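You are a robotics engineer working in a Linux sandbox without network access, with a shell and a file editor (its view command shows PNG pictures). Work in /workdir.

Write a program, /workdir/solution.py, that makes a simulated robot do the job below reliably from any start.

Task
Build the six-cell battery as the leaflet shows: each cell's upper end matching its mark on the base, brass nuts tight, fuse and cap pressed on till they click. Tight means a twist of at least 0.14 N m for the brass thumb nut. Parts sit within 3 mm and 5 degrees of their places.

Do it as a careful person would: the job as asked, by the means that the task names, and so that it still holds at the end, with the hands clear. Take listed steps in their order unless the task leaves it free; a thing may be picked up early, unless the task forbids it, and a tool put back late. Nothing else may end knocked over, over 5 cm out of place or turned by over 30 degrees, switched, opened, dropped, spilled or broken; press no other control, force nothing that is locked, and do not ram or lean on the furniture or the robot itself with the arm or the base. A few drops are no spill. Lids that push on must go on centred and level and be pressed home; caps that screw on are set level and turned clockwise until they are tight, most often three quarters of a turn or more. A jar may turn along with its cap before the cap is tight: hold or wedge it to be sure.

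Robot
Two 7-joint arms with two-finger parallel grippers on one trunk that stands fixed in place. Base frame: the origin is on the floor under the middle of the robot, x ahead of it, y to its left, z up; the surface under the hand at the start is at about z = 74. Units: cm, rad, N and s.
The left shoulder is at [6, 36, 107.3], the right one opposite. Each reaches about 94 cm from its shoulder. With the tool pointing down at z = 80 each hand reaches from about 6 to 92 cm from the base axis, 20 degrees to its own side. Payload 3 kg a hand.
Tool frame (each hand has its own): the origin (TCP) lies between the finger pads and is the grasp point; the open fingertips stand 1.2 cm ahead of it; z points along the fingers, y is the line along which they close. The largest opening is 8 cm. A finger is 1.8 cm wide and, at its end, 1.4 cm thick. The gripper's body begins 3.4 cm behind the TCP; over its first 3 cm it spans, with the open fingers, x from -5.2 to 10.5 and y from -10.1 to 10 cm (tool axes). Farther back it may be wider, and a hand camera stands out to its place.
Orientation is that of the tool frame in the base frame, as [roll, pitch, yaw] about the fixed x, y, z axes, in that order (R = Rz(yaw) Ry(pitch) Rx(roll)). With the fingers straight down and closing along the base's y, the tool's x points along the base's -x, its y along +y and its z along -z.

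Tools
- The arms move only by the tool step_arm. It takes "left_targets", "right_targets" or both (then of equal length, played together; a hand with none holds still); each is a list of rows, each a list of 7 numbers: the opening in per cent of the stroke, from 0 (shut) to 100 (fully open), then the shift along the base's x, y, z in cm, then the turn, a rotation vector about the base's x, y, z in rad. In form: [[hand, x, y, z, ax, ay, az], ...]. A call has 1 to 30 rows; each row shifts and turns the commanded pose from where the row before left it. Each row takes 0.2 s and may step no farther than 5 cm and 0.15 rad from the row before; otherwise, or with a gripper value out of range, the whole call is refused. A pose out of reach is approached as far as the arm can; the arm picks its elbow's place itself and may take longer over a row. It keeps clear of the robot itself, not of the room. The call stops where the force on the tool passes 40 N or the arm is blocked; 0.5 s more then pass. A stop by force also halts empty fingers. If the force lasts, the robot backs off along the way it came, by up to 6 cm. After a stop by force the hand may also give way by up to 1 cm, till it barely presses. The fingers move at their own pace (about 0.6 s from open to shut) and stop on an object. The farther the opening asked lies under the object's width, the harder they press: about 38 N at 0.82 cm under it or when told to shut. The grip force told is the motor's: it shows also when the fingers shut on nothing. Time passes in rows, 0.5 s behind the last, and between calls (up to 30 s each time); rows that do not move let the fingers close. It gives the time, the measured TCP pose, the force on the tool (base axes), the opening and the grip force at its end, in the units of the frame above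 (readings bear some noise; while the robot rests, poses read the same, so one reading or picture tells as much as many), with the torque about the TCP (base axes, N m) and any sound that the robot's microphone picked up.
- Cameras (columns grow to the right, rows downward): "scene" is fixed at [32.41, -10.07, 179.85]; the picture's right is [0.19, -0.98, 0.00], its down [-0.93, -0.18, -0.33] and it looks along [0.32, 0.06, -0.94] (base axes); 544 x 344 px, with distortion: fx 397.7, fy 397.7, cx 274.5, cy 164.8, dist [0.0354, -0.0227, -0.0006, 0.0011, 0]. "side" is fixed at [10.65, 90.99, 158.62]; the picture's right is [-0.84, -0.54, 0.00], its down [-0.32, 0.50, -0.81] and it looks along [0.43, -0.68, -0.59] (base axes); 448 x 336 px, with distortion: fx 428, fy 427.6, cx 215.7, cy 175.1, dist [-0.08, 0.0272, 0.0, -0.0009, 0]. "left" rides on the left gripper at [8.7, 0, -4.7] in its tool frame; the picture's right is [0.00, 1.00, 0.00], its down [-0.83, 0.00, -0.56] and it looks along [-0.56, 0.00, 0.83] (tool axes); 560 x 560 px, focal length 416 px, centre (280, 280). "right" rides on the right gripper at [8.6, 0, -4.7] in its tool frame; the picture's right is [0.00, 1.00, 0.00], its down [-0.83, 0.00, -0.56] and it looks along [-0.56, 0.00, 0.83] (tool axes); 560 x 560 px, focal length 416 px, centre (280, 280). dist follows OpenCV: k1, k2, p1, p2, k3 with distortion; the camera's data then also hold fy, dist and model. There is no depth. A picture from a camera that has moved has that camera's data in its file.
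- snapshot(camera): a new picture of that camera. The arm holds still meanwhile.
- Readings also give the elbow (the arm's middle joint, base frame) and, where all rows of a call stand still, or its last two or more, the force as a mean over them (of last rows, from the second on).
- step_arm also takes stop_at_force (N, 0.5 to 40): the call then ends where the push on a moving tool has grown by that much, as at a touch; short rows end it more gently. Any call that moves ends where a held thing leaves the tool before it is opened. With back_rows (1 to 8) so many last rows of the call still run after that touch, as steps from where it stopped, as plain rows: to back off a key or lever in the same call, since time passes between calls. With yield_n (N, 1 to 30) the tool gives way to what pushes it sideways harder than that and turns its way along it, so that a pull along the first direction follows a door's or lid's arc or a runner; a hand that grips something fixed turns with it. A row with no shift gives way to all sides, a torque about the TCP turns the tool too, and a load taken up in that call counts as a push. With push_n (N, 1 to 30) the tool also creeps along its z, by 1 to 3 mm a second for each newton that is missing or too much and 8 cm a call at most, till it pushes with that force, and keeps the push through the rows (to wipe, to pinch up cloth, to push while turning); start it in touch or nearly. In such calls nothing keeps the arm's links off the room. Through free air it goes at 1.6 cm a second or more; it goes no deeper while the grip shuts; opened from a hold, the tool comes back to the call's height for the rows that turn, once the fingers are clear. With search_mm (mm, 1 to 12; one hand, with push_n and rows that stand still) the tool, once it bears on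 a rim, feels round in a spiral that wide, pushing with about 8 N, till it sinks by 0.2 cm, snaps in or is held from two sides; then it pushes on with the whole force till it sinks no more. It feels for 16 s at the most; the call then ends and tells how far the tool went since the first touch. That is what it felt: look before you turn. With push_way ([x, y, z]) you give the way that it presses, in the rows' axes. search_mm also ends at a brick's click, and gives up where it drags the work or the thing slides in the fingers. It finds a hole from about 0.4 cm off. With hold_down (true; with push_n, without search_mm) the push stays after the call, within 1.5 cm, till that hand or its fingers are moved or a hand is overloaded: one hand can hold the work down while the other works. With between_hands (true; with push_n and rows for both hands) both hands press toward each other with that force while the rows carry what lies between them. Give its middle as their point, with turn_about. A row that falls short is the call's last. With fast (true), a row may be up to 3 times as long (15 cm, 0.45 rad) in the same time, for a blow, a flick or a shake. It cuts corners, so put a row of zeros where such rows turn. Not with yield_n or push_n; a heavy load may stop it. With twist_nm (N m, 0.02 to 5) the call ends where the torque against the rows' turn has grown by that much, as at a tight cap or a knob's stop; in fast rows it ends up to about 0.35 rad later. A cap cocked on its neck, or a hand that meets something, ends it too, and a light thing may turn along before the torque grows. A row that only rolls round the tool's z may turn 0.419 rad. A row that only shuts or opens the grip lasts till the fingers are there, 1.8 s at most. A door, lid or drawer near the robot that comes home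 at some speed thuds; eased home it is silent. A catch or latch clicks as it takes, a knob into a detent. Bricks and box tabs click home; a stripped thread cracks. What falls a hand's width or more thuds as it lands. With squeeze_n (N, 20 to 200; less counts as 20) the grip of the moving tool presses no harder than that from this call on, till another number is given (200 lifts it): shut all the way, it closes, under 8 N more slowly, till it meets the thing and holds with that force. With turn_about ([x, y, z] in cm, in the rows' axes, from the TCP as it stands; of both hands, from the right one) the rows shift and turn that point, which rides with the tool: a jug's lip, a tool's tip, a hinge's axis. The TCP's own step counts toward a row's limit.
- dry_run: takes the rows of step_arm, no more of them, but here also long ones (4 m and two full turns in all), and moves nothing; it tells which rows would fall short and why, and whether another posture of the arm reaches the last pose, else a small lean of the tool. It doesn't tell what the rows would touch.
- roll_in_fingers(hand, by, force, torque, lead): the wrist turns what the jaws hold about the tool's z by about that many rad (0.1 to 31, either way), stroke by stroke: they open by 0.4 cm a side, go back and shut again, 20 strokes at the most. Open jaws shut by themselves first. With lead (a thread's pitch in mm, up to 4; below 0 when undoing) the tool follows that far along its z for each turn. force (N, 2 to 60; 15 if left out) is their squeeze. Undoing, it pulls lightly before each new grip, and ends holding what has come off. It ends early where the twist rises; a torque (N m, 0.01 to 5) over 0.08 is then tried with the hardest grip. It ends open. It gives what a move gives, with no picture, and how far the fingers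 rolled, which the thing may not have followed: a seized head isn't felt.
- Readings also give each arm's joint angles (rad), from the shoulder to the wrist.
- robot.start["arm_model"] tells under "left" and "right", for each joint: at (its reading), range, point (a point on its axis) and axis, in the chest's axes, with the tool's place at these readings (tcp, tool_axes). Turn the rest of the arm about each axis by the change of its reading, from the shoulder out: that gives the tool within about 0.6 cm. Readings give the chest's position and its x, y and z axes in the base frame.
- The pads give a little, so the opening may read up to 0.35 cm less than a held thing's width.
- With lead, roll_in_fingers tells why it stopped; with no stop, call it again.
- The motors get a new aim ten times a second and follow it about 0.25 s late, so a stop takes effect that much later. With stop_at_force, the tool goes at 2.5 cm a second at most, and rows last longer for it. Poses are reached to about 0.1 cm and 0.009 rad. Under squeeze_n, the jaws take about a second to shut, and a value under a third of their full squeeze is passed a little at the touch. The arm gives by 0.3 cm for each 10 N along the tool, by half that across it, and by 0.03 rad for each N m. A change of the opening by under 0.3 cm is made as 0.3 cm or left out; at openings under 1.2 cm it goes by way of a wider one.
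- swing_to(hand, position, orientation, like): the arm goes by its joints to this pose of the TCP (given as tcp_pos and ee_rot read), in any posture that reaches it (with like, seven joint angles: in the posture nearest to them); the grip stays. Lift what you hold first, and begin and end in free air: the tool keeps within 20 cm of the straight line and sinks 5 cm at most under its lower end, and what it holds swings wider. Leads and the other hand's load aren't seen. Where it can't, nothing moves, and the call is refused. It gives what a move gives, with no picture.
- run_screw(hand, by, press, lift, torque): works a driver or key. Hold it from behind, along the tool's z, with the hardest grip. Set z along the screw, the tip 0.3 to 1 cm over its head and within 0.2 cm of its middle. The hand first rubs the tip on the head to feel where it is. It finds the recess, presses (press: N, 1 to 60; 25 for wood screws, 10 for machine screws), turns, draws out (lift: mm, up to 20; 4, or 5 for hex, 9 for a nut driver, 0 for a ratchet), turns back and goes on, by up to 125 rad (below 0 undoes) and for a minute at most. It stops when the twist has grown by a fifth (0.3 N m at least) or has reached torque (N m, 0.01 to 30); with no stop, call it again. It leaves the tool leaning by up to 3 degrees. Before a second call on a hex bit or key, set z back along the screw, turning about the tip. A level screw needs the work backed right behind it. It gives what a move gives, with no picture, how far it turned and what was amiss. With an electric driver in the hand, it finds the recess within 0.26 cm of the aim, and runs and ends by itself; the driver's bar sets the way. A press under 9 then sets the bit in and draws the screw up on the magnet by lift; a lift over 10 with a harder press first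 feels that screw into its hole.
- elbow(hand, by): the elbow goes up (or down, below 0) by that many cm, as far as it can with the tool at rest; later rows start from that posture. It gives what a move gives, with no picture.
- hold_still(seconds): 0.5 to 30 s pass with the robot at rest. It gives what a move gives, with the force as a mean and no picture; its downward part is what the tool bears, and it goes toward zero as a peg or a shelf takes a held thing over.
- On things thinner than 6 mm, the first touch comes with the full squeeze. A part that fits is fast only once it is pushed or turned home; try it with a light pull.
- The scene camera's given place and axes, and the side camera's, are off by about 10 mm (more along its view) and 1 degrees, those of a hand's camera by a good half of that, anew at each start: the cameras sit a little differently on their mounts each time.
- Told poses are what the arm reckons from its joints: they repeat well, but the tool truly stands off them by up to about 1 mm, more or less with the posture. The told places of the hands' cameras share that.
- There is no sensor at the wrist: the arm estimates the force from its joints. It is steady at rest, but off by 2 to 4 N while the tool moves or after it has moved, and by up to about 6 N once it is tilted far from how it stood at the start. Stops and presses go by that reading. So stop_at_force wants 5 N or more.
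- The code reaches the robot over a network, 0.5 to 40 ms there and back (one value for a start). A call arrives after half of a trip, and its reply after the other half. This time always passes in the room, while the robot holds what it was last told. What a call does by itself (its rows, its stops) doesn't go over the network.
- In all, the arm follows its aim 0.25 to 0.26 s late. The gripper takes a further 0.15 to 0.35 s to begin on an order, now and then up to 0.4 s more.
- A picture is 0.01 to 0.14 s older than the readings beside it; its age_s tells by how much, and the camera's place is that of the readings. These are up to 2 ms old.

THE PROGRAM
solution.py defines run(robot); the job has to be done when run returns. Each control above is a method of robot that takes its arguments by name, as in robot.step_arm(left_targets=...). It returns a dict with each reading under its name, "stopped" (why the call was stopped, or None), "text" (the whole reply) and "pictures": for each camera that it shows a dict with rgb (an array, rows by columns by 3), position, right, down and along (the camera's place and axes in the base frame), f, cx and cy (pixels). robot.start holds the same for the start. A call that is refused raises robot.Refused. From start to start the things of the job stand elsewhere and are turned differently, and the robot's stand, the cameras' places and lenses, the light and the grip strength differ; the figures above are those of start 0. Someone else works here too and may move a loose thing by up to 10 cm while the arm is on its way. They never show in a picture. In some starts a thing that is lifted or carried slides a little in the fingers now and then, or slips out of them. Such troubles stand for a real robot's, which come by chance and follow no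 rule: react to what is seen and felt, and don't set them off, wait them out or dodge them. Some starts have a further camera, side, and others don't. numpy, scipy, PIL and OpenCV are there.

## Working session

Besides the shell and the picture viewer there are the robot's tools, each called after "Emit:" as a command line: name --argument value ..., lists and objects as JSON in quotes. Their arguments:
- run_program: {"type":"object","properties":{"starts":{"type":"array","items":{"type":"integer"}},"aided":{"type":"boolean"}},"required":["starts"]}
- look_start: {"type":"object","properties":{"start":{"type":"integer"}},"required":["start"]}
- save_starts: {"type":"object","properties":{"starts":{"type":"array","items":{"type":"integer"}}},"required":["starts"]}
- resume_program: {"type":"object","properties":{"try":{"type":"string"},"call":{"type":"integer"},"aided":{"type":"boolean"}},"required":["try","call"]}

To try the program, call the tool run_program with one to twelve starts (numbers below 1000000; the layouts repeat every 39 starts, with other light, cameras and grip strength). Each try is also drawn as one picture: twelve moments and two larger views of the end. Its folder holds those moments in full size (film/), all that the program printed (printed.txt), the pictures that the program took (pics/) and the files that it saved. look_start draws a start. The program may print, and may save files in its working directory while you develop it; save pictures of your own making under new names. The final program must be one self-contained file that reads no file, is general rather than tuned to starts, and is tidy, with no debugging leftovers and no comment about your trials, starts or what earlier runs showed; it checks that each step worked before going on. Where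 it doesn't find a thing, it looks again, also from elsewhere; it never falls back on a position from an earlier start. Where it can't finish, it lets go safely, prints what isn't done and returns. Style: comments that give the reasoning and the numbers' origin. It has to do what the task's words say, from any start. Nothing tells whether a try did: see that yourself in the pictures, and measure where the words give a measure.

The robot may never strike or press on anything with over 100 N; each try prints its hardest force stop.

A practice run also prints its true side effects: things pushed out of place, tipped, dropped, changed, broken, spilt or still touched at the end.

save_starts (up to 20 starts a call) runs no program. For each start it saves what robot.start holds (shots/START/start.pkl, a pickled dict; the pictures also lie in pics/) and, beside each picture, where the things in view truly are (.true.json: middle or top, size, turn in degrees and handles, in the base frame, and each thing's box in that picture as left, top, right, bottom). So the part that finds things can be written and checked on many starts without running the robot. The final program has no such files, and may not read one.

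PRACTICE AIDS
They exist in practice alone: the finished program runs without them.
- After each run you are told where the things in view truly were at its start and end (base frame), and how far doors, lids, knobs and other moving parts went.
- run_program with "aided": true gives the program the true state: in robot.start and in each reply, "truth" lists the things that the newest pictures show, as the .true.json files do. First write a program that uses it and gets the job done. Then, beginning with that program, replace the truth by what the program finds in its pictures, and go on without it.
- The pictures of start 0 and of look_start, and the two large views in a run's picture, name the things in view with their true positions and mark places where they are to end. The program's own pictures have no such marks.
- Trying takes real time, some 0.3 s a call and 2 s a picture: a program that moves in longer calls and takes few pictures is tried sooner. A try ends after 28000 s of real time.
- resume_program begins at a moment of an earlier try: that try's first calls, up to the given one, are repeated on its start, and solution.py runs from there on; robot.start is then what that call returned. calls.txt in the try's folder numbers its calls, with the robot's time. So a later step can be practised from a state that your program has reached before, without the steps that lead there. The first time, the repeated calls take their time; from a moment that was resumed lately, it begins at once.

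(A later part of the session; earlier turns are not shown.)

```bash
cd /workdir && cat src/c_parts.py src/d_find.py
```

```text
# ---------------------------------------------------------------------------
# The kit, as measured in close-up pictures. In each part's frame z is up from its
# underside, and x runs along the battery.
# ---------------------------------------------------------------------------

class Kind:
    """A kind of part: its prisms, the main body first.

    alike: how many turns about its z look the same (0 if it is round).
    sign: the prism that gives it away from above.
    floor: the least score that counts as a find; a clear view scores twice that."""

    def __init__(self, name, shape, alike, sign=0, floor=0.33):
        self.name, self.shape, self.alike, self.sign, self.floor = name, shape, alike, sign, floor
        self.faces = [prism.faces(0.25) for prism in shape]
        self.surface = np.vstack(self.faces)[:, :3]
        self.middle = np.r_[shape[0].corners.mean(0), (shape[0].low + shape[0].high) / 2]
        self.corners = self.surface[ConvexHull(self.surface).vertices]
        self.long = np.ptp(self.surface[:, 0]) > 10

    def lie(self, where):
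        """The part's pose in the frame of the side that it rests on: its own frame if it is upright.

        Otherwise that frame's origin is under its middle, and its top points along x, or down."""
        up = where[2, :3]
        if not toppled(where):
            return np.eye(4)
        side = unit(up * (1, 1, 0))
        if self.alike:
            side = np.sign(side) * np.eye(3)[np.abs(side).argmax()]
        axes = turn(np.pi * EX) if up[2] < -0.7 else np.array([EZ, np.cross(side, EZ), side])
        return pose(-np.r_[axes[:2] @ self.middle, (self.corners @ axes[2]).min()], axes)

    def rest_frame(self, where):
        return where @ inverse(self.lie(where))

    def flat(self, where, height=None):
        """The nearest pose that rests flat on a side: at a height, or with the middle where it is."""
        lie = self.lie(where)
        frame = level(apply(where, self.middle), yaw_of(self.rest_frame(where))) @ pose(-apply(lie, self.middle))
        return (frame if height is None else at_height(frame, height)) @ lie

    def turned(self, where, rotvec):
        """The pose turned about the part's middle, in the axes of its rest frame."""
        return where @ pose(self.middle, turn(rotvec @ self.lie(where)[:3, :3])) @ pose(-self.middle)


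def toppled(where):
    return where[2, 2] < 0.7


POST_X, POST_TOP, NUT_SEAT = 8.2, 10.8, 10.0
CELL_X = np.arange(6) * 2.4 - 6
MARK_Y = -2.0
SOCKET_X, FUSE_X = -4.0, 3.2
POST_HOLES = [circle(0.56, (x, 0)) for x in (-POST_X, POST_X)]
POSTS = [rod('metal', 0.5, 1.0, POST_TOP - 0.1, (x, 0)) for x in (-POST_X, POST_X)]


def cell(name, bottom, top, floor):
    return Kind(name, [rod('green', 2.1, 1.1, 5.9), rod(bottom, 2.1, 0.08, 1.1), rod(top, 2.1, 5.9, 6.9),
                       rod(top, 1.9, 6.95, 7.0, rims=[circle(0.96)])], 0, sign=2, floor=floor)


BASE = Kind('base', [Prism('orange', 19.2, 5.2, 0.2, 1.0, 0.6,
                           rims=[outline(1.8, 0.9, 0, (x, MARK_Y)) for x in CELL_X]), *POSTS], 1, floor=0.3)
LINK = Kind('link strip', [Prism('blue', 18, 2.8, 0, 0.6, 0.3, rims=[
    *POST_HOLES, *[outline(3.8, 1.2, 0.45, (x, 0)) for x in (-4.8, 0, 4.8)]])], 2)
BLACK = Kind('black holder', [Prism('black', 18, 2.8, 0, 1.2, 0.3, rims=[
    *POST_HOLES, *[circle(2.17, (x, 0)) for x in CELL_X]])], 2)
GREY = Kind('grey holder', [Prism('grey', 18, 2.8, 0, 1.2, 0.3, rims=[
    *POST_HOLES, *[circle(1.58, (x, 0)) for x in CELL_X]])], 2)
BOARD = Kind('contact board', [
    Prism('green', 18, 2.8, 0, 0.2, 0.3, rims=[*POST_HOLES, *[outline(0.84, 1.4, 0, (x, 0)) for x in (-6.4, 6.4)]]),
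    Prism('brass', 1.6, 0.84, 0.2, 2.0, 0.05, (SOCKET_X, 0), spacing=0.15),
    Prism('black', 3.6, 1.4, 0.2, 1.7, 0.1, (FUSE_X, 0))], 1, floor=0.28)
COVER = Kind('cover', [Prism('orange', 18.4, 3.2, 0, 1.0, 0.5, rims=[
    *POST_HOLES, outline(1.72, 0.95, 0, (SOCKET_X, 0)), outline(3.76, 1.52, 0, (FUSE_X, 0))])], 1)
# Cells are named for the end that is up: red is plus, black is minus.
PLUS, MINUS = cell('plus cell', 'black', 'red', 0.2), cell('minus cell', 'red', 'black', 0.14)
NUT = Kind('nut', [rod('brass', 1.98, 0.38, 1.12, spacing=0.15),
                   rod('brass', 1.3, 0, 0.38, spacing=0.15, under=[circle(0.61)]),
                   rod('brass', 1.88, 1.14, 1.2, rims=[circle(0.61)], spacing=0.1)], 0)
CAP = Kind('cap', [Prism('red', 2.15, 1.35, 0.03, 1.56, 0.17, spacing=0.12, under=[outline(1.7, 0.92, spacing=0.12)])], 2)
# The fuse is described lying flat, with its blades along +y; FUSE_UP stands it on its body's foot.
FUSE = Kind('fuse', [Prism('purple', 2.85, 1.95, 0.03, 0.87, 0.05, (0, -0.6), spacing=0.15),
                     *[Prism('metal', 0.8, 1.2, 0.39, 0.51, 0, (x, 1.0), spacing=0.15) for x in (-0.8, 0.8)]], 1)
FUSE_UP = pose(axes=turn(-np.pi / 2 * EX)) @ pose((0, -0.4, -0.45))
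CELLS, SMALL = (PLUS, MINUS), (NUT, CAP, FUSE)
# Tall parts come first: knowing them tells which views of the others are hidden.
KIT = (*CELLS, LINK, BLACK, GREY, BOARD, COVER, *SMALL)


class Part:
    def __init__(self, kind, where):
        self.kind, self.pose = kind, where
        self.inspected = False

    @property
    def middle(self):
        return apply(self.pose, self.kind.middle)

    @property
    def points(self):
        return apply(self.pose, self.kind.surface)

    def solids(self, margin=0.1):
        shape = [rod(None, 2.1, 0, 7)] if self.kind in CELLS else self.kind.shape
        return [prism.solid(self.pose, margin) for prism in shape]

    def gap(self, points):
        """The least distance from this part's surface to any of the points."""
        return np.min(cKDTree(self.points).query(points)[0])
# ---------------------------------------------------------------------------
# Finding the parts
# ---------------------------------------------------------------------------

TABLE = 74.0
# Maps of the bench: rows run along x, columns along y.
MAP_CORNER, MAP_STEP, MAP_SIZE = np.array([24.0, -63.0]), 0.3, (290, 440)
MAP_XY = MAP_CORNER + MAP_STEP * np.moveaxis(np.indices(MAP_SIZE), 0, -1)
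# Parts lie on the table, on 0.6 cm boards, or (strips) on the tray's 1.4 cm rails.
SHELVES = (0, 0.6, 1.4)


def on_plane(view, image, corner, down, rows):
    """A view's image as it would lie on a plane: rows along down, columns along y."""
    camera = np.array([[view.f, 0, view.centre[0]], [0, view.f, view.centre[1]], [0, 0, 1]])
    plane = np.column_stack([MAP_STEP * EY, MAP_STEP * down, corner - view.pose[:3, 3]])
    return cv2.warpPerspective(image, camera @ view.pose[:3, :3].T @ plane, (MAP_SIZE[1], rows),
                               flags=cv2.INTER_LINEAR | cv2.WARP_INVERSE_MAP)


def past_hand(view):
    """An image that is 1 where the view looks past the fingers and what they hold."""
    pixels = np.stack(np.meshgrid(*[np.linspace(3, n - 4, 70) for n in view.size]), -1)
    free = view.sees(view.pose[:3, 3] + 30 * view.ray(pixels)).astype(np.float32)
    return cv2.resize(cv2.erode(free, np.ones((3, 3))), tuple(view.size))


def paint_maps(views, paint, heights):
    """For each height over the table, the share of the views that see the paint at each place."""
    sums = np.zeros((len(heights), *MAP_SIZE, 2), np.float32)
    for view in views:
        free = past_hand(view)
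        image = np.dstack([likeness(view.rgb / view.camera.white, paint) * free, free])
        sums += [on_plane(view, image, np.r_[MAP_CORNER, TABLE + height], EX, MAP_SIZE[0]) for height in heights]
    return sums[..., 0] / np.maximum(sums[..., 1], 2)


def proposals(kind, views, count, lie=np.eye(4)):
    """The poses, likeliest first, where the part's sign fills its patch and ends round it."""
    sign = 0 if toppled(lie) else kind.sign
    points = apply(lie, kind.faces[sign][:, :3])
    length, width, height = np.ptp(points, axis=0)
    shelves = SHELVES[:3 if kind.long else 2]
    # The sides show the same paint, so the patch is fullest a little under the top.
    images = paint_maps(views, kind.shape[sign].paint, np.add(shelves, points[:, 2].max() - 0.3 * height))
    half = int(length / 2 / MAP_STEP) + 5
    x, y = np.mgrid[-half:half + 1, -half:half + 1] * MAP_STEP
    best, found = np.zeros(MAP_SIZE, np.float32), np.zeros((*MAP_SIZE, 2))
    for yaw in np.arange(0, np.pi, 1.3 / length) if kind.alike or toppled(lie) else [0]:
        along, across = x * np.cos(yaw) + y * np.sin(yaw), y * np.cos(yaw) - x * np.sin(yaw)
        outside = np.maximum(np.abs(along) - length / 2, np.abs(across) - width / 2)
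        patch, ring = outside < 0, (outside > 0.4) & (outside < 1.2)
        kernel = patch / patch.sum() - ring / ring.sum()
        if kind is GREY:
            # Furniture may be the same grey, but has no row of holes.
            holes = np.hypot(along[..., None] - CELL_X, across[..., None]).min(-1) < 0.7
            kernel += 0.7 * (patch / patch.sum() - holes / holes.sum())
        for shelf, image in zip(shelves, images):
            score = cv2.filter2D(image, -1, kernel)
            found[score > best] = shelf, yaw
            best = np.maximum(best, score)
    floor = max(0.08, 0.3 * best.max())
    while count and best.max() > floor:
        peak = np.unravel_index(best.argmax(), MAP_SIZE)
        shelf, yaw = found[peak]
        yield level((*MAP_XY[peak], TABLE + shelf), yaw) @ pose(-apply(lie, kind.middle) * (1, 1, 0)) @ lie, best[peak]
        cv2.circle(best, (int(peak[1]), int(peak[0])), int((1.3 + length / 4) / MAP_STEP), 0, -1)
        count -= 1


def painted_share(kind, views, where, hidden_by=()):
    """How much of the part's surface shows its own paint, if the part is there."""
    shares = [np.zeros(1)]
    solids = [prism.solid(where, -0.04) for prism in kind.shape]
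    for k, faces in enumerate(kind.faces):
        faces = faces[::len(kind.surface) // 400 + 1]
        points, normals = apply(where, faces[:, :3]), faces[:, 3:] @ where[:3, :3].T
        for view in views:
            seen = points[np.sum(unit(view.pose[:3, 3] - points) * normals, axis=1) > 0.3]
            seen = seen[view.sees(seen, [*solids[:k], *solids[k + 1:], *hidden_by])]
            if len(seen):
                shares.append(likeness(view.colours(view.project(seen)[None]), kind.shape[k].paint)[0])
    return float(np.concatenate(shares).mean())


def best_views(kind, views, where, hidden_by=(), count=5):
    """The views that show a part largest and whole."""
    points = apply(where, kind.surface[::len(kind.surface) // 30])
    merit = [view.sees(points, hidden_by).mean() ** 2 / distance(view.pose[:3, 3], where[:3, 3]) for view in views]
    return [views[k] for k in np.argsort(merit)[::-1][:count] if merit[k] > 0.2 * max(merit)]


def starting_poses(kind, guess):
    """Where to start a fit: flat, as guessed, a shelf higher or lower, turned, or leaning on some edge."""
    flat = kind.flat(guess)
    guesses = [guess] if tilt_of(kind.rest_frame(guess)) < 0.02 else [guess, flat][::1 if kind.long else -1]
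    guesses += [shifted(flat, EZ * z) for z in (-0.6, 0.6) if kind.rest_frame(flat)[2, 3] + z > TABLE - 0.4]
    if kind in (LINK, BLACK, GREY, BOARD, COVER):
        guesses += [kind.turned(flat, EX * roll) for roll in (0.3, -0.3, 0.6, -0.6)]
    if kind in CELLS and toppled(guess):
        guesses += [flat @ pose(EZ * z) for z in (-0.8, 0.8)]
    if kind in (CAP, FUSE) or kind is NUT and toppled(guess):
        guesses += [kind.turned(flat, EZ * yaw) for yaw in (0.8, -0.8, 1.6)]
    if kind in SMALL:
        guesses += [kind.turned(flat, turn(EZ * bearing) @ EX * 0.5) for bearing in np.arange(6) * np.pi / 3]
    return guesses


def match(kind, views, guess, reach, hidden_by=(), thorough=True):
    """The part's pose within reach cm of a guess, and a score from 0 to 1 for edges and paint.

    Edges that run side by side are easily taken for each other, so the lean stays fixed
    while the search is wide, and a thorough search starts from several guesses."""
    views = best_views(kind, views, guess, hidden_by)
    best = guess, 0.0
    if not views:
        return best
    sideways = abs(guess[2, 2]) < 0.7
    spin = 0.3 if kind.alike or sideways else 0.001
    tip = 0.1 if kind in KIT and (kind not in CELLS or sideways) else 0.003
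    for start in starting_poses(kind, guess)[:None if thorough else 1]:
        rough = fit(kind.shape, views, start, [reach] * 3 + [1e-4, 2 * tip if kind.long else 1e-4, spin],
                    reach * np.array([1, 0.6, 0.35]), hidden_by, kind.rest_frame(start))[0]
        for flip in (0, np.pi)[:1 + (kind.alike == 1 or sideways)]:
            where = kind.turned(rough, flip * EZ)
            where, share = fit(kind.shape, views, where, [0.2, 0.2, 0.2, tip, tip, spin], (0.15, 0.07), hidden_by,
                               kind.rest_frame(where))
            # Lying flat is by far the commonest, so a lean has to earn its place.
            score = share * painted_share(kind, views, where, hidden_by) * (1 - 0.2 * tilt_of(kind.rest_frame(where)))
            best = max(best, (where, score), key=lambda result: result[1])
        if best[1] > 2 * kind.floor and not sideways:
            break
    return best


def hiding(parts, place):
    """The solids of the tall parts that may stand between a camera and a place."""
    return [solid for part in parts
            if part.points[:, 2].max() > TABLE + 5 and 1.5 < distance(part.middle[:2], place[:2]) < 18
            for solid in part.solids()]


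def search(kind, views, count, known, last_seen=(), lie=np.eye(4)):
    """Up to count parts of a kind that lie in that way and are not among the known ones."""
    if count < 1:
        return []
    guesses = []
    for guess, contrast in [*[(where, 1.0) for where in last_seen], *proposals(kind, views, count + 8, lie)]:
        middle = apply(guess, kind.middle)
        if all(part.gap(middle) > 1.1 for part in known):
            hidden_by = hiding(known, middle)
            share = painted_share(kind, best_views(kind, views, guess, hidden_by), guess, hidden_by)
            if share > 0.15:
                guesses.append((share * contrast, guess, hidden_by))
    guesses = sorted(guesses, key=lambda guess: -guess[0])[:count + 2]
    found = []
    for thorough in (False, True)[bool(toppled(lie)):]:
        for k, (_, guess, hidden_by) in enumerate(guesses):
            clear = [j for j, (_, score) in enumerate(found) if score > 2 * kind.floor]
            if len(clear) < count and k not in clear:
                found[k:k + 1] = [match(kind, views, guess, 1.0 if kind.long else 0.5, hidden_by, thorough)]
    parts = []
    for where, score in sorted(found, key=lambda result: -result[1]):
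        part = Part(kind, where)
        part.score = score  #DBG
        if score > kind.floor and all(other.gap(part.middle) > 1.1 for other in parts):
            parts.append(part)
    return parts[:count]
```

```bash
cd /workdir && cat src/e_room.py src/f_arm.py
```

```text
# ---------------------------------------------------------------------------
# What else stands on the bench
# ---------------------------------------------------------------------------

# The leaflets lean back by 30 degrees and reach some 26 cm over the table.
LEAFLET_WAY, LEAFLET_TOP = np.array([np.sin(30 * DEG), 0, np.cos(30 * DEG)]), 26


def disc(radius):
    return cv2.getStructuringElement(cv2.MORPH_ELLIPSE, (2 * round(radius / MAP_STEP) + 1,) * 2)


def map_cells(points):
    cells = np.rint((points[..., :2] - MAP_CORNER) / MAP_STEP).astype(int)
    return np.clip(cells[..., 0], 0, MAP_SIZE[0] - 1), np.clip(cells[..., 1], 0, MAP_SIZE[1] - 1)


def agreement(views, corners, down, rows):
    """For each place on parallel planes: how many pairs of views agree on a pattern, and see it.

    The cameras stood mostly side by side, so it is the changes along y that tell depth."""
    totals = np.zeros((len(corners), rows, MAP_SIZE[1], 3), np.float32)
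    own, counts = np.zeros((2, len(corners), rows, MAP_SIZE[1]), np.float32)
    for view in views:
        image = np.dstack([np.sqrt(cv2.GaussianBlur(view.rgb, (0, 0), 1.2) / view.camera.white), past_hand(view)])
        for k, corner in enumerate(corners):
            layer = on_plane(view, image, corner, down, rows)
            seen = cv2.erode((layer[..., 3] > 0.99).astype(np.float32), np.ones((9, 9)))
            slope = cv2.Sobel(layer[..., :3], -1, 1, 0, scale=1 / 8)
            energy = np.einsum('ijk,ijk->ij', slope, slope)
            # The small term keeps the grain on plain surfaces from counting as a pattern.
            gain = seen / np.sqrt(cv2.blur(energy, (7, 7)) + 2e-4)
            totals[k] += slope * gain[..., None]
            own[k] += energy * gain ** 2
            counts[k] += seen
    pairs = np.einsum('hijk,hijk->hij', totals, totals) - own
    return np.array([cv2.blur(layer, (7, 7)) for layer in pairs]), counts * (counts - 1)


def leaflet_heights(views):
    """The leaflets' feet stand in one line; there is a gap only where it is seen to be blank."""
    feet = np.arange(70, 110, 0.5)
    corners = [np.r_[x, MAP_CORNER[1], TABLE] + 2 * LEAFLET_WAY for x in feet]
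    agreeing, seeing = (cv2.blur(pairs.mean(1), (3, 1)) for pairs in agreement(views, corners, LEAFLET_WAY, 60))
    columns = np.arange(MAP_SIZE[1])
    lines = [np.clip(np.rint(k + skew * (columns / MAP_SIZE[1] - 0.5)), 0, len(feet) - 1).astype(int)
             for k in range(len(feet)) for skew in range(-30, 31, 2)]
    line = max(lines, key=lambda line: np.sum(agreeing[line, columns] / (seeing[line, columns] + 6)))
    blank = agreeing[line, columns] < 0.42 * (seeing[line, columns] - 2)
    # A blank under 8 cm wide lies between two pictures. The window of 7 cells has narrowed the others.
    gaps = cv2.dilate(cv2.erode(blank[None].astype(np.uint8), np.ones((1, 27))), np.ones((1, 31)))
    return np.clip((MAP_XY[..., 0] - feet[line]) * LEAFLET_WAY[2] / LEAFLET_WAY[0], 0, LEAFLET_TOP) * (1 - gaps)


class Room:
    """Maps of heights over the table without the kit: the leaflets, and the low clutter.

    The clutter's map is only good to a centimetre or so: it guides choices, but rules none out."""

    def __init__(self, views, parts):
        self.leaflets = leaflet_heights(views)
        heights = np.arange(0, 7, 0.4)
        corners = [np.r_[MAP_CORNER, TABLE + height] for height in heights]
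        agreeing, seeing = agreement(views, corners, EX, MAP_SIZE[0])
        scores = agreeing / np.maximum(seeing, 6)
        clutter = np.where(scores.max(0) > 0.45, heights[scores.argmax(0)], 0).astype(np.float32)
        clutter = np.maximum(cv2.medianBlur(clutter, 5), 0.6 * (paint_maps(views, 'wood', [0.6])[0] > 0.5))
        bare = paint_maps(views, 'table', [0])[0] > 0.55
        for part in parts:
            under = np.full(MAP_SIZE, 99, np.float32)
            np.minimum.at(under, map_cells(part.points), part.points[:, 2] - TABLE)
            clutter = np.minimum(clutter, cv2.erode(under, disc(1.8)))
            if tilt_of(part.pose) < 2 * DEG and part.pose[2, 3] < TABLE + 0.3:
                bare |= cv2.erode(under, disc(1.2)) < 99
        self.clutter = clutter.astype(np.float32)
        # The floor may look like the table, which is 59 cm deep up to the leaflets' feet.
        depth = MAP_XY[self.leaflets > 0][:, 0].min() - MAP_XY[..., 0]
        bare &= (self.clutter < 0.5) & (depth > 0) & (depth < 54)
        self.bare = cv2.morphologyEx(bare.astype(np.uint8), cv2.MORPH_CLOSE, disc(0.6)) > 0


class Relief:
    """Heights that the hand has to stay over, with a narrow and a wide margin to the sides."""

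    def __init__(self, room, parts):
        heights = room.leaflets.astype(np.float32)
        for part in parts:
            points = part.points
            np.maximum.at(heights, map_cells(points), points[:, 2] - TABLE)
        self.narrow, self.wide = cv2.dilate(heights, disc(0.3)), cv2.dilate(heights, disc(1.2))
        self.clutter = room.clutter


def headroom(heights, points):
    """By how much the lowest of the points stays over a map of heights."""
    return float(np.min(points[:, 2] - TABLE - heights[map_cells(points)]))
# ---------------------------------------------------------------------------
# The arms
# ---------------------------------------------------------------------------

DOWN = np.diag([-1.0, 1.0, -1.0])
STROKE = 8.0


def tool_axes(yaw, lean=(0, 0, 0)):
    """Fingers down and turned by yaw, then leant by a level rotation vector."""
    return turn(lean) @ turn(EZ * yaw) @ DOWN


def lean_toward(bearing, angle):
    """The lean that points the fingers by an angle toward a bearing."""
    return angle * np.array([np.sin(bearing), -np.cos(bearing), 0])


def lean_of(tool):
    return np.pi - tilt_of(tool)


def yaw_and_lean(axes):
    lean = unit(np.array([axes[1, 2], -axes[0, 2], 0])) * lean_of(axes)
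    return yaw_of(turn(-lean) @ axes @ DOWN), lean


def block_points(xs, ys, zs, spacing=1.0):
    """Points all over a box, given its limits along each axis."""
    grid = np.stack(np.meshgrid(*[np.linspace(*span, int(np.ptp(span) / spacing) + 2) for span in (xs, ys, zs)]), -1)
    inner = np.zeros(grid.shape[:3], bool)
    inner[1:-1, 1:-1, 1:-1] = True
    return grid[~inner]


# The hand in its tool frame, measured in pictures: body, the box on its back, camera, strut, wrist.
HAND = np.vstack([
    block_points((-2.2, 2.2), (-10, 10), (-9.5, -3.4), 1.3),
    block_points((-5.2, -2.2), (-1.6, 1.6), (-7.4, -3.7)),
    block_points((7.5, 9.6), (-1.2, 1.2), (-5.9, -4.1)),
    block_points((8.6, 10.6), (-1.2, 1.2), (-7.4, -5.9)),
    np.linspace((2.2, 0, -8.6), (8.1, 0, -6.2), 8),
    [(4.4 * np.cos(a), 4.4 * np.sin(a), z) for a in np.arange(16) * np.pi / 8 for z in (-10.3, -13, -16, -20)]])
BOWL = unit(block_points((-1, 1), (-1, 1), (-1, 0), 0.3))
# One finger, from its pad outward: 1.8 wide, and 1.4 thick at its tip, 2.6 at its root.
TIP = 1.2
FINGER = np.vstack([block_points((-0.9, 0.9), (0, thick), (z, z), 0.35)
                    for z, thick in ((TIP, 1.4), (0, 1.7), (-1.7, 2.2), (-3.4, 2.6))])
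FINGER = np.unique(FINGER, axis=0)


def finger_points(opening):
    points = FINGER + (0, opening / 2, 0)
    return np.vstack([points, points * (1, -1, 1)])


def finger_solids(tool, width):
    """A box round each finger, a little generous, for what the fingers hide."""
    return [Prism(None, 2.3, 3.0, -3.5, 1.25, 0, (0, side * (width / 2 + 1.45))).solid(tool) for side in (1, -1)]


class Trouble(Exception):
    """Something is not as expected; the bench has to be looked over again."""


class Failure(Exception):
    """The job can't be finished."""


class Rig:
    """The robot and its newest readings."""

    def __init__(self, robot):
        self.robot, self.readings, self.heard = robot, dict(robot.start), ''

    def call(self, tool, **arguments):
        reply = getattr(self.robot, tool)(**arguments)
        self.readings.update(reply)
        self.heard += reply['text']
        log('   ', '+' + tool, {k: (len(v) if 'targets' in k else v) for k, v in arguments.items() if k not in ('position', 'like', 'orientation')}, brief(reply, arguments))  #DBG
        return reply


class Arm:
    def __init__(self, rig, side):
        self.rig, self.side = rig, side
        self.sign = 1 if side == 'left' else -1
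        self.shoulder = np.array([6, 36 * self.sign, 107.3])
        self.opening = STROKE
        self.camera = Camera()
        # The part in the hand, and its pose in the tool's frame.
        self.load, self.held = None, None
        self.home, self.other = pose((40, 50 * self.sign, 110), DOWN), None
        # The tool's readings stand a steady 0.5 mm or so off the camera's told places.
        # Every picture measures that, and all poses here are kept in the camera's terms.
        self.biases = [View(rig.readings['pictures'][side], self.camera).tool[:3, 3] - self.reading('tcp_pos')]
        self.aim = self.pose

    def reading(self, name):
        return np.array(self.rig.readings[f'{self.side}_{name}'])

    @property
    def pose(self):
        return pose(self.reading('tcp_pos') + np.mean(self.biases, axis=0),
                    Rotation.from_euler('xyz', self.reading('ee_rot')).as_matrix())

    @property
    def width(self):
        return float(self.reading('width'))

    def bearing(self, place):
        return np.arctan2(*(place - self.shoulder)[1::-1])

    def wrist_turn(self, target):
        """How far the last joint stands from the middle of its range, near enough.

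        That middle is 45 degrees inward of the line from the shoulder."""
        return wrap(yaw_and_lean(target[:3, :3])[0] - self.bearing(target[:3, 3]) + self.sign * 45 * DEG)

    def upright(self, place, wrist_turn):
        """The axes of fingers that point down at a place, with the last joint turned by so much."""
        return tool_axes(self.bearing(place) - self.sign * 45 * DEG + wrist_turn)

    def wrist(self, tool):
        """The wrist's centre: 20.7 behind the TCP and 8.8 off the tool's axis, toward the shoulder."""
        along, outward = tool[:3, 2], unit((tool[:3, 3] - self.shoulder) * (1, 1, 0))
        return tool[:3, 3] - 20.7 * along - 8.8 * unit(outward - along * (outward @ along))

    def wrist_clear(self, relief, tool):
        """Whether the wrist, a ball of 8 cm radius, stays over things; it comes low when the tool leans far."""
        return headroom(np.maximum(relief.wide, relief.clutter), self.wrist(tool) + 8 * BOWL) > 0.5

    def reach_left(self, target):
        """By how much the wrist's centre stays within the arm's stretch, which is 71.9 by its model."""
        return 71.9 - distance(self.wrist(target), self.shoulder)

    def might_reach(self, target):
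        # The last joint turns 164 degrees each way; 10 are kept for the rough reckoning.
        return self.reach_left(target) > 0.8 and abs(self.wrist_turn(target)) < 154 * DEG

    @property
    def parked(self):
        return distance(self.aim[:3, 3], self.home[:3, 3]) < 1

    def way_home(self):
        # 100 is over everything, even with a cell in the hand.
        return [] if self.parked else [at_height(self.aim, max(self.aim[2, 3], 100)), self.home]

    def reaches(self, *targets):
        """Whether the robot's own dry run gets through these poses, once the other arm is parked."""
        def long_rows(arm, ends):
            return [tool for leg in zip([arm.aim, *ends], ends) for tool in arm.path(*leg)[::-6][::-1]]

        first, then = long_rows(self.other, self.other.way_home()), long_rows(self, targets)
        rows = {self.side + '_targets': self.rows([self.aim] * len(first) + then)}
        if first:
            rows[self.other.side + '_targets'] = self.other.rows(first + first[-1:] * len(then))
        try:
            return 'every row is in reach' in self.rig.robot.dry_run(**rows)['text']
        except self.rig.robot.Refused:
            return False

    def path(self, start, end, pace=4.5):
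        """Poses from start to end, a row apart; the wrist turns through its range's middle."""
        (yaw, lean), (_, last_lean) = yaw_and_lean(start[:3, :3]), yaw_and_lean(end[:3, :3])
        swing = (self.wrist_turn(end) - self.wrist_turn(start)
                 + self.bearing(end[:3, 3]) - self.bearing(start[:3, 3]))
        shift = end[:3, 3] - start[:3, 3]
        count = int(max(np.linalg.norm(shift) / pace, (abs(swing) + distance(lean, last_lean)) / 0.14)) + 1
        return [pose(start[:3, 3] + s * shift, tool_axes(yaw + s * swing, lean + s * (last_lean - lean)))
                for s in np.arange(1, count + 1) / count]

    def rows(self, poses):
        return [[100 * self.opening / STROKE, *map(float, b[:3, 3] - a[:3, 3]),
                 *map(float, rotvec_of(b[:3, :3] @ a[:3, :3].T))] for a, b in zip([self.aim, *poses], poses)]

    def follow(self, poses, **options):
        """Play poses row by row. True if the arm got to the last one."""
        for k in range(0, len(poses), 30):
            rows = self.rows(poses[k:k + 30])
            reply = self.rig.call('step_arm', **{self.side + '_targets': rows}, **options)
            self.aim = poses[k:k + 30][-1]
            # After a stop, or short of a far pose, the robot's own aim is where it stands.
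            miss = difference(self.aim, self.pose)
            if reply['stopped'] or np.linalg.norm(miss[:3]) > 0.6 or np.linalg.norm(miss[3:]) > 0.06:
                self.aim = self.pose
            if self.load and self.width < 0.2:
                lost, self.load = self.load, None
                raise Trouble(f'the {lost.kind.name} slipped out of the fingers')
            if reply['stopped']:
                return False
        return not poses or self.aim is poses[-1]

    def move(self, *targets, pace=4.5, **options):
        poses = [self.aim]
        for target in targets:
            poses += self.path(poses[-1], target, pace)
        return self.follow(poses[1:], **options)

    def swing(self, target):
        """Go to a pose high in the air, and arrive with the elbow on top.

        Row by row the elbow wanders, and near the shoulder that winds the first joints to their ends."""
        like = [-self.sign * self.bearing(target[:3, 3]), 0, 0, 2.2, 0, 1.1, self.sign * self.wrist_turn(target) - 0.79]
        try:
            self.rig.call('swing_to', hand=self.side, position=target[:3, 3].tolist(), like=list(map(float, like)),
                          orientation=Rotation.from_matrix(target[:3, :3]).as_euler('xyz').tolist())
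            self.aim = self.pose
        except self.rig.robot.Refused:
            log('SWING REFUSED')  #DBG
            self.move(target)

    def park(self):
        if not self.parked:
            self.move(self.way_home()[0])
            self.swing(self.home)

    def straighten(self):
        """Bring the elbow back on top; the third joint tells how far it has wandered."""
        if abs(self.reading('joint angles')[2]) > 0.8:
            self.rig.call('elbow', hand=self.side, by=30)
        if abs(self.reading('joint angles')[2]) > 1.2:
            self.move(at_height(self.aim, max(self.aim[2, 3], 100)))
            self.swing(self.home)

    def settle(self, target, points, within=0.035):
        """Go to the target so that points of the tool's frame are right from side to side.

        The arm ignores steps under 1 mm and lands with a scatter that its readings show,
        so it goes 4 mm up and back, aiming off by most of its last miss."""
        def miss():
            return np.linalg.norm((apply(self.pose, points) - apply(target, points))[:, :2], axis=1).max()

        if miss() > 0.3 or np.linalg.norm(difference(target, self.pose)[3:]) > 0.03:
            self.move(target, pace=2)
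        for _ in range(6):
            if miss() < within:
                return
            aim = nudged(self.aim, -0.7 * difference(target, self.pose))
            self.move(shifted(aim, 0.4 * EZ) @ level((0, 0, 0), 0.012), aim)

    def grip(self, opening, **options):
        self.opening = float(np.clip(opening, 0, STROKE))
        self.follow([self.aim], **options)
        return self.width

    def look(self, past_load=True):
        picture = self.rig.robot.snapshot(camera=self.side)['pictures'][self.side]
        view = View(picture, self.camera, finger_solids(self.pose, self.width))
        self.biases.append(view.tool[:3, 3] - self.reading('tcp_pos'))
        if self.load and past_load:
            view.solids += Part(self.load.kind, view.tool @ self.held).solids()
        keep(self, picture)  #DBG
        return view
```

```bash
cd /workdir && cat src/g_plan.py
```

```text
# ---------------------------------------------------------------------------
# Planning: how to take a part, and how to hold the tool where it goes
# ---------------------------------------------------------------------------

# Ways to hold each kind: the point between the pads, the tool's yaw, the width there, the
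# least height of the fingertips over the part's underside, and a cost.
def strip_holds(width, thickness):
    # Held 4 cm toward the camera, a strip has its near post under the camera's strut,
    # where the hand is highest, so it can be guided far down the posts.
    return [((x * np.cos(yaw), 0, thickness / 2), yaw + np.pi, width, thickness / 2 - 0.2, 0.1 * abs(x - 4))
            for x in (4, 3, 5.5, 7, 1.5, 0, -2, -4, -6.5) for yaw in (0, np.pi)]


ALL_ROUND = np.arange(24) * 15 * DEG
HOLDS = {
    BASE: [((x, 0, 8.5), yaw, 0.5, 7.8, 0) for x in (-POST_X, POST_X) for yaw in (np.pi / 2, -np.pi / 2)],
    LINK: strip_holds(2.8, 0.6), BLACK: strip_holds(2.8, 1.2), GREY: strip_holds(2.8, 1.2),
    COVER: strip_holds(3.2, 1.0),
    # The board is too thin for its edges; it is held by its fuse block, or else by its socket.
    BOARD: [((x, 0, 1.0), yaw, width, 0.5, cost + 0.3 * (x * np.cos(yaw) > 0))
            for x, width, cost in ((FUSE_X, 1.4, 0), (SOCKET_X, 0.84, 1.5)) for yaw in (0, np.pi)],
    # Held this high, a cell stands in its hole before the hand comes down to the posts.
    **{kind: [((0, 0, 6.1), yaw, 2.1, 5.2, 0) for yaw in ALL_ROUND] for kind in CELLS},
    NUT: [((0, 0, 0.75), yaw, 1.95, 0.18, 0) for yaw in ALL_ROUND],
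    CAP: [((0, 0, 1.0), k * np.pi / 2, (1.35, 2.15)[k % 2], 0.5, (0.3, 0)[k % 2]) for k in range(4)],
    FUSE: [*[((0, -0.35, 0.45), yaw, 2.85, 0.08, 0) for yaw in (np.pi / 2, -np.pi / 2)],
           *[((0, -0.4, 0.45), yaw, 3.2, 0.1, 0.5) for yaw in (0, np.pi)]],
}
# Leans about the line of closing. Over the table the camera comes down at 25 degrees one way,
# the box on the hand's back at 45 the other way.
PITCHES = np.array([0, 8, -8, 15, -15, 23, -23, 31, -31, -39]) * DEG
# Turns (about the tool's x and z) off a square grip; the jaws bring the part round as they shut.
SKEWS = np.array([(0, 0), (9, 0), (-9, 0), (17, 0), (-17, 0), (26, 0), (-26, 0), (0, 22), (0, -22),
                  (12, 22), (12, -22), (-12, 22), (-12, -22)]) * DEG


def toppled_holds(kind, lie):
    """Holds for a toppled part, in its rest frame: across it, best at its top end, or from top to bottom."""
    length, width, height = np.ptp(apply(lie, kind.corners), axis=0)
    floor = max(height / 2 - 0.8, 0.1)
    places = ((2.5, 0), (0, 1), (-2.5, 1.2)) if kind in CELLS else ((0, 0),)
    return [*[((x, 0, height / 2), yaw, width, floor, cost) for x, cost in places for yaw in (0, np.pi)],
            *[((0, 0, height / 2), yaw, length, floor, 1.0 * (kind in CELLS)) for yaw in (np.pi / 2, -np.pi / 2)]]


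class Grasp:
    """One way to take a part: the tool's pose, and the part's pose in the shut jaws."""

    def __init__(self, part, hold, pitch, skew):
        point, yaw, self.width, floor, cost = hold
        self.part, self.square = part, not skew.any()
        lie = part.kind.lie(part.pose)
        # The lower corner of a fingertip, 0.9 from its middle, just keeps its height.
        ahead = TIP - (point[2] - floor - 0.9 * abs(np.sin(pitch))) / np.cos(pitch)
        centred = inverse(lie) @ pose(point, tool_axes(yaw, lean_toward(yaw, pitch)))
        self.opening = min(self.width + 1.2 + 1.5 * abs(skew[1]), STROKE)
        tool = part.pose @ centred @ pose(axes=turn((skew[0], 0, skew[1]))) @ pose((0, 0, -ahead))
        # A finger that dips beside the part has to stay over what the part rests on.
        rests_on = max(apply(part.pose, part.kind.corners)[:, 2].min(), TABLE - 0.1) + 0.05
        lowest = apply(tool, finger_points(self.opening))[:, 2].min()
        shallow = max(rests_on - lowest, 0) / max(-tool[2, 2], 0.3)
        self.tool = tool @ pose((0, 0, -shallow))
        self.held = inverse(centred @ pose((0, 0, -ahead - shallow)))
        self.bite = point[2] * 2 - floor - shallow
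        self.cost = cost + 2 * lean_of(tool) + 4 * np.abs(skew).sum() + 2 * shallow
        if toppled(lie):
            # What counts more is the tool's lean after a quarter turn toward upright; 75 degrees is too much.
            self.cost += 6 * min(lean_of(centred) - tilt_of(lie) + np.pi / 2, 75 * DEG) - 1.5 * lean_of(tool) - 5


def grasps(part, skewed):
    """Square grasps, or skewed ones, that leave the pads at least 3 mm of the part."""
    kind = BASE if part.kind in BUILT else part.kind
    if kind in (BASE, *CELLS) and skewed:
        return []
    skews = SKEWS[1:None if kind in (CAP, FUSE) else 7] if skewed else SKEWS[:1]
    holds = toppled_holds(kind, kind.lie(part.pose)) if toppled(part.pose) else HOLDS[kind]
    found = [Grasp(part, hold, pitch, skew) for hold in holds for skew in skews
             for pitch in PITCHES[:1 if kind is BASE else None]]
    return [grasp for grasp in found if grasp.bite > 0.3]


def crowding(relief, tool, opening):
    """A cost for how near the hand comes to things; None if it would touch a known one."""
    hand, fingers = apply(tool, HAND), apply(tool, finger_points(opening))
    room = headroom(relief.wide, hand)
    if room < 0.3 or headroom(relief.narrow, fingers) < -0.15:
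        return None
    return (0.5 * max(1.2 - room, 0) + 0.3 * (headroom(relief.wide, fingers) < -0.15)
            + 1.5 * np.clip(0.5 - headroom(relief.clutter, hand), 0, 2.5)
            + 1.5 * np.clip(-0.2 - headroom(relief.clutter, fingers), 0, 1.5))


def strain(arm, tool):
    """A cost for how near a pose is to the ends of the arm's reach and of its wrist's turn."""
    return 0.1 * max(4 - arm.reach_left(tool), 0) + 0.15 * (arm.wrist_turn(tool) / np.pi * 2) ** 2


class Step:
    """A part's place on the battery; heights are its underside's, over the base's underside.

    It meets the battery at mouth, is on its way in once it is bite lower, and ends at seat.
    force is what that may take."""

    def __init__(self, kind, x, mouth, bite, seat, force):
        self.kind, self.x, self.mouth, self.bite, self.seat, self.force = kind, x, mouth, bite, seat, force
        self.upright = FUSE_UP if kind is FUSE else np.eye(4)
        shape = [Prism('purple', 2.85, 0.84, 0, 1.95, 0.05)] if kind is FUSE else kind.shape
        self.shape = [prism.moved(x, seat) for prism in shape]

    def place(self, battery, z, spin=0.0):
        """The part's pose at a height. It stays level: a fitted lean is mostly the fit's error."""
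        return level(apply(battery, (self.x, 0, z)), yaw_of(battery) + spin) @ self.upright

    def feet(self, where):
        """The points of the part's underside that have to be right: its holes, or its middle."""
        return apply(where @ inverse(self.upright), np.outer((-1, 1), EX) * (POST_X if self.kind.long else 0.3))

    def spins(self, arm, battery, held):
        """The turns about the upright at which the part may go on."""
        if self.kind in (BOARD, COVER):
            return [0.0]
        tool = self.place(battery, self.mouth) @ inverse(held)
        if self.kind is NUT:
            # As far anticlockwise as the wrist goes, ready for the first stroke.
            return [150 * DEG - arm.wrist_turn(tool)]
        # The fingers that hold a cell have to stand across the row.
        spin = yaw_of(battery) + np.pi / 2 - np.arctan2(tool[1, 1], tool[0, 1]) if self.kind in CELLS else 0.0
        return [spin, spin + np.pi]


# The leaflet's order. The base's marks read + - + - + - along x, and the board's socket and
# the cover's small window go to the + end. Seats follow from the parts' thicknesses.
MARKS = (PLUS, MINUS) * 3
STEPS = [Step(LINK, 0, POST_TOP, 0.6, 1.0, 7), Step(BLACK, 0, POST_TOP, 0.6, 1.6, 7),
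         *[Step(kind, x, 2.8, 0.6, 1.6, 12) for kind, x in zip(MARKS, CELL_X)],
         Step(GREY, 0, POST_TOP, 0.6, 7.6, 8), Step(BOARD, 0, POST_TOP, 0.6, 8.8, 7),
         Step(COVER, 0, POST_TOP, 0.6, 9.0, 7),
         *[Step(NUT, x, POST_TOP, 0.15, NUT_SEAT, 12) for x in (POST_X, -POST_X)],
         Step(FUSE, FUSE_X, 11.7, 0.6, 10.5, 14), Step(CAP, SOCKET_X, 10.8, 0.3, 10.1, 28)]
# The battery after so many steps.
BUILT = [BASE]
for next_step in STEPS:
    # From above, it is the cover that gives the battery away, once that is on.
    BUILT.append(Kind('base', BUILT[-1].shape + next_step.shape, 1, floor=0.15,
                      sign=len(BUILT[-1].shape) if next_step.kind is COVER else BUILT[-1].sign))


def puts(arm, held, step, battery, relief):
    """(cost, spin, height of release) for all clear ways to put a held part on, cheapest first."""
    found = []
    for spin in step.spins(arm, battery, held):
        tool = step.place(battery, step.seat, spin) @ inverse(held)
        # A nut is turned by the wrist, so it needs upright fingers; a fuse lay flat, so it can't have them.
        if abs(tool[2, 1]) > 0.12 or lean_of(tool) > {NUT: 4, FUSE: 72}.get(step.kind, 25) * DEG:
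            continue
        # Only with the camera on top are the fuse's blades and its slots both seen edge on.
        if step.kind is FUSE and tool[2, 0] < 0:
            continue
        # The two lowest strips may be let go early: the posts guide them the rest of the way.
        early = max(0.3 - headroom(relief.wide, apply(tool, HAND)), 0)
        ends = [tool, step.place(battery, step.mouth + 2, spin) @ inverse(held)]
        if early > (5 if step.kind in (LINK, BLACK) else 0):
            continue
        if all(map(arm.might_reach, ends)) and arm.wrist_clear(relief, tool):
            lean = 0 if step.kind is FUSE else lean_of(tool)
            found.append((0.4 * early + lean + strain(arm, tool), spin, step.seat + early))
    return sorted(found)


def restings(kind, held, opening):
    """(lie, tool pose in the rest frame) for the ways to set a held part down, most upright first.

    The tool leans about its line of closing as far as the table lets it. What is then less than
    30 degrees short of a side falls onto that side; a tall cell has to stand straight."""
    found = {}
    for pitch in np.arange(-70, 71) * DEG:
        tool = pose(axes=tool_axes(0, lean_toward(0, pitch)))
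        low = apply(tool, np.vstack([apply(held, kind.corners), finger_points(opening)]))[:, 2].min()
        tool = shifted(tool, -low * EZ)
        flat = kind.flat(tool @ held, 0)
        askew, rank = tilt_of(kind.rest_frame(tool @ held)), round(tilt_of(flat) / np.pi * 2)
        if apply(tool, HAND)[:, 2].min() > 0.4 and askew < (6 if kind in CELLS else 30) * DEG:
            option = askew + 0.01 * abs(pitch), kind.lie(flat), inverse(kind.rest_frame(flat)) @ tool
            found[rank] = min(found.get(rank, option), option, key=lambda option: option[0])
    return [found[rank][1:] for rank in sorted(found) if rank == 0 or not kind.long and rank == 1]


class Bench:
    """What is known to lie where, and the choices that follow from it."""

    # Setting a part down and taking it again is worth about this much in the costs above.
    DETOUR = 2.0

    def __init__(self, arms):
        self.arms, self.room, self.battery, self.loose = arms, None, None, []
        # Tool poses at which the fingers met something on the way down.
        self.blocked = []

    def relief(self, without=None):
        return Relief(self.room, [part for part in (self.battery, *self.loose) if part is not without])

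    def hiding(self, part):
        return hiding([other for other in (self.battery, *self.loose) if other is not part], part.middle)

    def picks(self, part, relief, skewed):
        """(cost, arm, grasp) for all clear ways to take a part, cheapest first."""
        found = []
        for grasp in grasps(part, skewed):
            able = [arm for arm in self.arms if arm.might_reach(grasp.tool)]
            # The last 3 cm go along the fingers, so that stretch is checked at both ends.
            if able and crowding(relief, grasp.tool @ pose((0, 0, -3)), grasp.opening) is not None:
                cost = crowding(relief, grasp.tool, grasp.opening)
                if cost is not None:
                    tips = apply(grasp.tool, [(0, y, TIP) for y in (-2, 2)])
                    cost += 2 * sum(np.linalg.norm(tips - place, axis=1).min() < 1.2 for place in self.blocked)
                    sight = np.linspace(part.middle + EZ, apply(grasp.tool, CAMERA[:3, 3] - 5 * EZ), 20)
                    cost += 1.5 * (headroom(relief.narrow, sight) < 0)
                    found += [(grasp.cost + cost + strain(arm, grasp.tool), arm, grasp) for arm in able]
        return sorted(found, key=lambda pick: pick[0])

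    def any_pick(self, part, relief):
        """The cheapest way to take a part that the robot's dry run allows, or None."""
        found = self.picks(part, relief, False)
        if not found or found[0][0] > 1.5:
            found = sorted(found + self.picks(part, relief, True), key=lambda pick: pick[0])
        return next((pick for pick in found[:12] if pick[1].reaches(pick[2].tool)), None)

    def direct_pick(self, part, step, without, tries=8):
        """The same, among the ways that let the part go straight on to its place."""
        relief, ways = self.relief(without), []
        for cost, arm, grasp in self.picks(part, relief, False):
            for more, spin, height in puts(arm, grasp.held, step, self.battery.pose, relief):
                goal = step.place(self.battery.pose, height, spin) @ inverse(grasp.held)
                ways.append((cost + more, arm, grasp, goal))
        return next((way[:3] for way in sorted(ways, key=lambda way: way[0])[:tries]
                     if way[1].reaches(way[2].tool, shifted(way[3], 5 * EZ), way[3])), None)

    def next_pick(self, step, parts):
        """The best way to take one of the parts, or else to take something that is in its way."""
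        options = [self.direct_pick(part, step, part) for part in parts if step]
        options = [option for option in options if option]
        if min([option[0] for option in options], default=9) > self.DETOUR:
            others = filter(None, [self.any_pick(part, self.relief(part)) for part in parts])
            options += [(cost + self.DETOUR, arm, grasp) for cost, arm, grasp in others]
        if min([option[0] for option in options], default=9) > 2 * self.DETOUR:
            options += [option for part in parts for option in self.clearing_picks(part)]
        return min(options, key=lambda option: option[0], default=None)

    def clearing_picks(self, part):
        """Ways to take a neighbour that keeps the hand from a part."""
        near = {other: Relief(self.room, [other]) for other in self.loose
                if other is not part and other.gap(part.middle) < 18}
        fixed = Relief(self.room, [self.battery] * (part is not self.battery))
        ways = []
        for cost, _, grasp in [*self.picks(part, fixed, False)[:60], *self.picks(part, fixed, True)[:60]]:
            blockers = [other for other, relief in near.items() if crowding(relief, grasp.tool, grasp.opening) is None]
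            if blockers:
                ways.append((cost + 1.5 * self.DETOUR * len(blockers), blockers))
        tried = []
        for cost, blockers in sorted(ways, key=lambda way: way[0]):
            for other in blockers:
                if other not in tried:
                    tried.append(other)
                    pick = self.any_pick(other, self.relief(other))
                    if pick:
                        return [(cost + pick[0], *pick[1:])]
        return []

    def best_put(self, arm, step):
        """(spin, height of release) for the part in the hand, or None if it can't go on as it is held."""
        for _, spin, height in puts(arm, arm.held, step, self.battery.pose, self.relief(arm.load)):
            goal = step.place(self.battery.pose, height, spin) @ inverse(arm.held)
            if arm.reaches(shifted(goal, 5 * EZ), goal):
                return spin, height
        return None

    def best_spot(self, arm, part, lie, resting, opening, first_cost, judge):
        """(cost, tool pose) for setting a part down on the bare table, or None.

        first_cost rates a spot quickly; judge, which is slow, rates the part lying there."""
        relief = self.relief(part)
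        taken = cv2.dilate(((relief.narrow > 0) | ~self.room.bare).astype(np.uint8), disc(1.5))
        footprint = apply(lie, part.kind.surface[::len(part.kind.surface) // 150])
        options = []
        for x, y in itertools.product(np.arange(40, 74, 2.0), np.arange(-30, 27, 2.0)):
            here = []
            for yaw in yaw_of(part.pose) + np.arange(12) * 30 * DEG:
                spot = level((x, y, TABLE), yaw)
                tool = spot @ resting
                if not taken[map_cells(apply(spot, footprint))].any() and arm.might_reach(tool):
                    cost = crowding(relief, tool, opening)
                    if cost is not None and arm.wrist_clear(relief, tool):
                        lying = Part(part.kind, spot @ lie)
                        here.append((cost + strain(arm, tool) + first_cost(lying), tool, lying))
            options += sorted(here, key=lambda option: option[0])[:None if part.kind.alike or toppled(lie) else 1]
        best = np.inf, None
        for cost, tool, lying in sorted(options, key=lambda option: option[0])[:60]:
            # Good enough is good enough: each judgement takes a few dry runs.
            if cost + 1.0 > best[0]:
                break
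            cost += judge(lying)
            if cost < best[0] and arm.reaches(shifted(tool, 8 * EZ), tool):
                best = cost, tool
        return None if best[1] is None else best

    def staging_spot(self, arm, step):
        """Where to set the part in the hand down: ready for this step, or else out of the way."""
        part = arm.load
        others = [cKDTree(other.points[::20, :2]) for other in (self.battery, *self.loose) if other is not part]
        finished = Relief(self.room, [Part(BUILT[-1], self.battery.pose), *[p for p in self.loose if p is not part]])
        wanted = step and part.kind is step.kind

        def first_cost(lying):
            # The hand is 20 cm wide, so parts within half of that hinder each other, tall ones most.
            gaps = np.array([tree.query(lying.middle[:2])[0] for tree in others])
            tall = part.kind in CELLS and not wanted
            return (0.02 * distance(lying.middle[:2], (56, 0)) + 0.15 * max(11 - gaps[0], 0)
                    + (0.2 if tall else 0.02) * np.maximum(12 - gaps, 0).sum())

        def judge(lying):
            ready = wanted and not toppled(lying.pose)
            pick = self.direct_pick(lying, step, part, 2) if ready else self.any_pick(lying, finished)
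            return pick[0] if pick else 20

        opening = min(arm.width + 1.2, STROKE)
        return next(filter(None, (self.best_spot(arm, part, *way, opening, first_cost, judge)
                                  for way in restings(part.kind, arm.held, opening))), None)

    def awkwardness(self, base):
        """A quick cost for building where a base stands: too far, too near, or hemming parts in."""
        posts = apply(base.pose, [(x, 0, 0) for x in (-POST_X, POST_X)])
        far = max(distance(post[:2], arm.shoulder[:2]) for post in posts for arm in self.arms)
        ring = (posts[:, None] + 13 * np.array([EX, -EX, EY, -EY])).reshape(-1, 3)
        gaps = [np.linalg.norm(np.maximum(np.abs(apply(inverse(base.pose), part.middle)[:2]) - (9, 0), 0))
                for part in self.loose]
        # Upright fingers reach 80 cm from a shoulder; 4 are kept in hand.
        return (0.6 * max(far - 76, 0) + 0.5 * max(38 - posts[:, 0].min(), 0)
                + 0.5 * max(self.room.leaflets[map_cells(ring)].max() - 6, 0)
                + 0.3 * np.maximum(8 - np.array(gaps), 0).sum())

    def dead_ends(self, base):
        """A slow cost for what could not be done at all with the base standing there."""
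        relief, fuse = Relief(self.room, [Part(BUILT[-1], base.pose)]), STEPS[-2]
        held = Grasp(Part(FUSE, pose(TABLE * EZ)), HOLDS[FUSE][0], 23 * DEG, np.zeros(2)).held
        fuse_fits = any(arm.reaches(fuse.place(base.pose, height, spin) @ inverse(held)) for arm in self.arms
                        for _, spin, height in puts(arm, held, fuse, base.pose, relief))
        relief = Relief(self.room, [base])
        stuck = [part for part in self.loose if base.gap(part.middle) < 12
                 and not any(self.picks(part, relief, skewed) for skewed in (False, True))]
        return 10 * (len(stuck) + (not fuse_fits))

    def better_site(self):
        """(arm, grasp, tool pose) for moving the base to a handier place, or None if it may stay."""
        base = self.battery
        staying = self.awkwardness(base) + self.dead_ends(base)
        if staying < 1.5 * self.DETOUR:
            return None

        def first_cost(other):
            move = difference(base.pose, other.pose)
            return self.awkwardness(other) + 0.06 * np.linalg.norm(move[:2]) + 0.5 * abs(move[5])

        options = []
        for cost, arm, grasp in self.picks(base, self.relief(base), False)[:3]:
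            spot = arm.reaches(grasp.tool) and self.best_spot(
                arm, base, np.eye(4), inverse(grasp.held), grasp.opening, first_cost, self.dead_ends)
            if spot and cost + spot[0] + 0.5 * self.DETOUR < staying:
                options.append((cost + spot[0], arm, grasp, spot[1]))
        return min(options, key=lambda option: option[0])[1:] if options else None

    def hemmed_in(self):
        """The loose parts that would be a good deal harder to take once the battery is built."""
        def cost(part, battery):
            return min([pick[0] for pick in self.picks(part, Relief(self.room, [battery]), False)], default=9)

        built = Part(BUILT[-1], self.battery.pose)
        return [part for part in self.loose if part.kind not in (LINK, BLACK) and self.battery.gap(part.middle) < 12
                and cost(part, built) > cost(part, self.battery) + (0.3 if part.kind is NUT else 1.2)]
```

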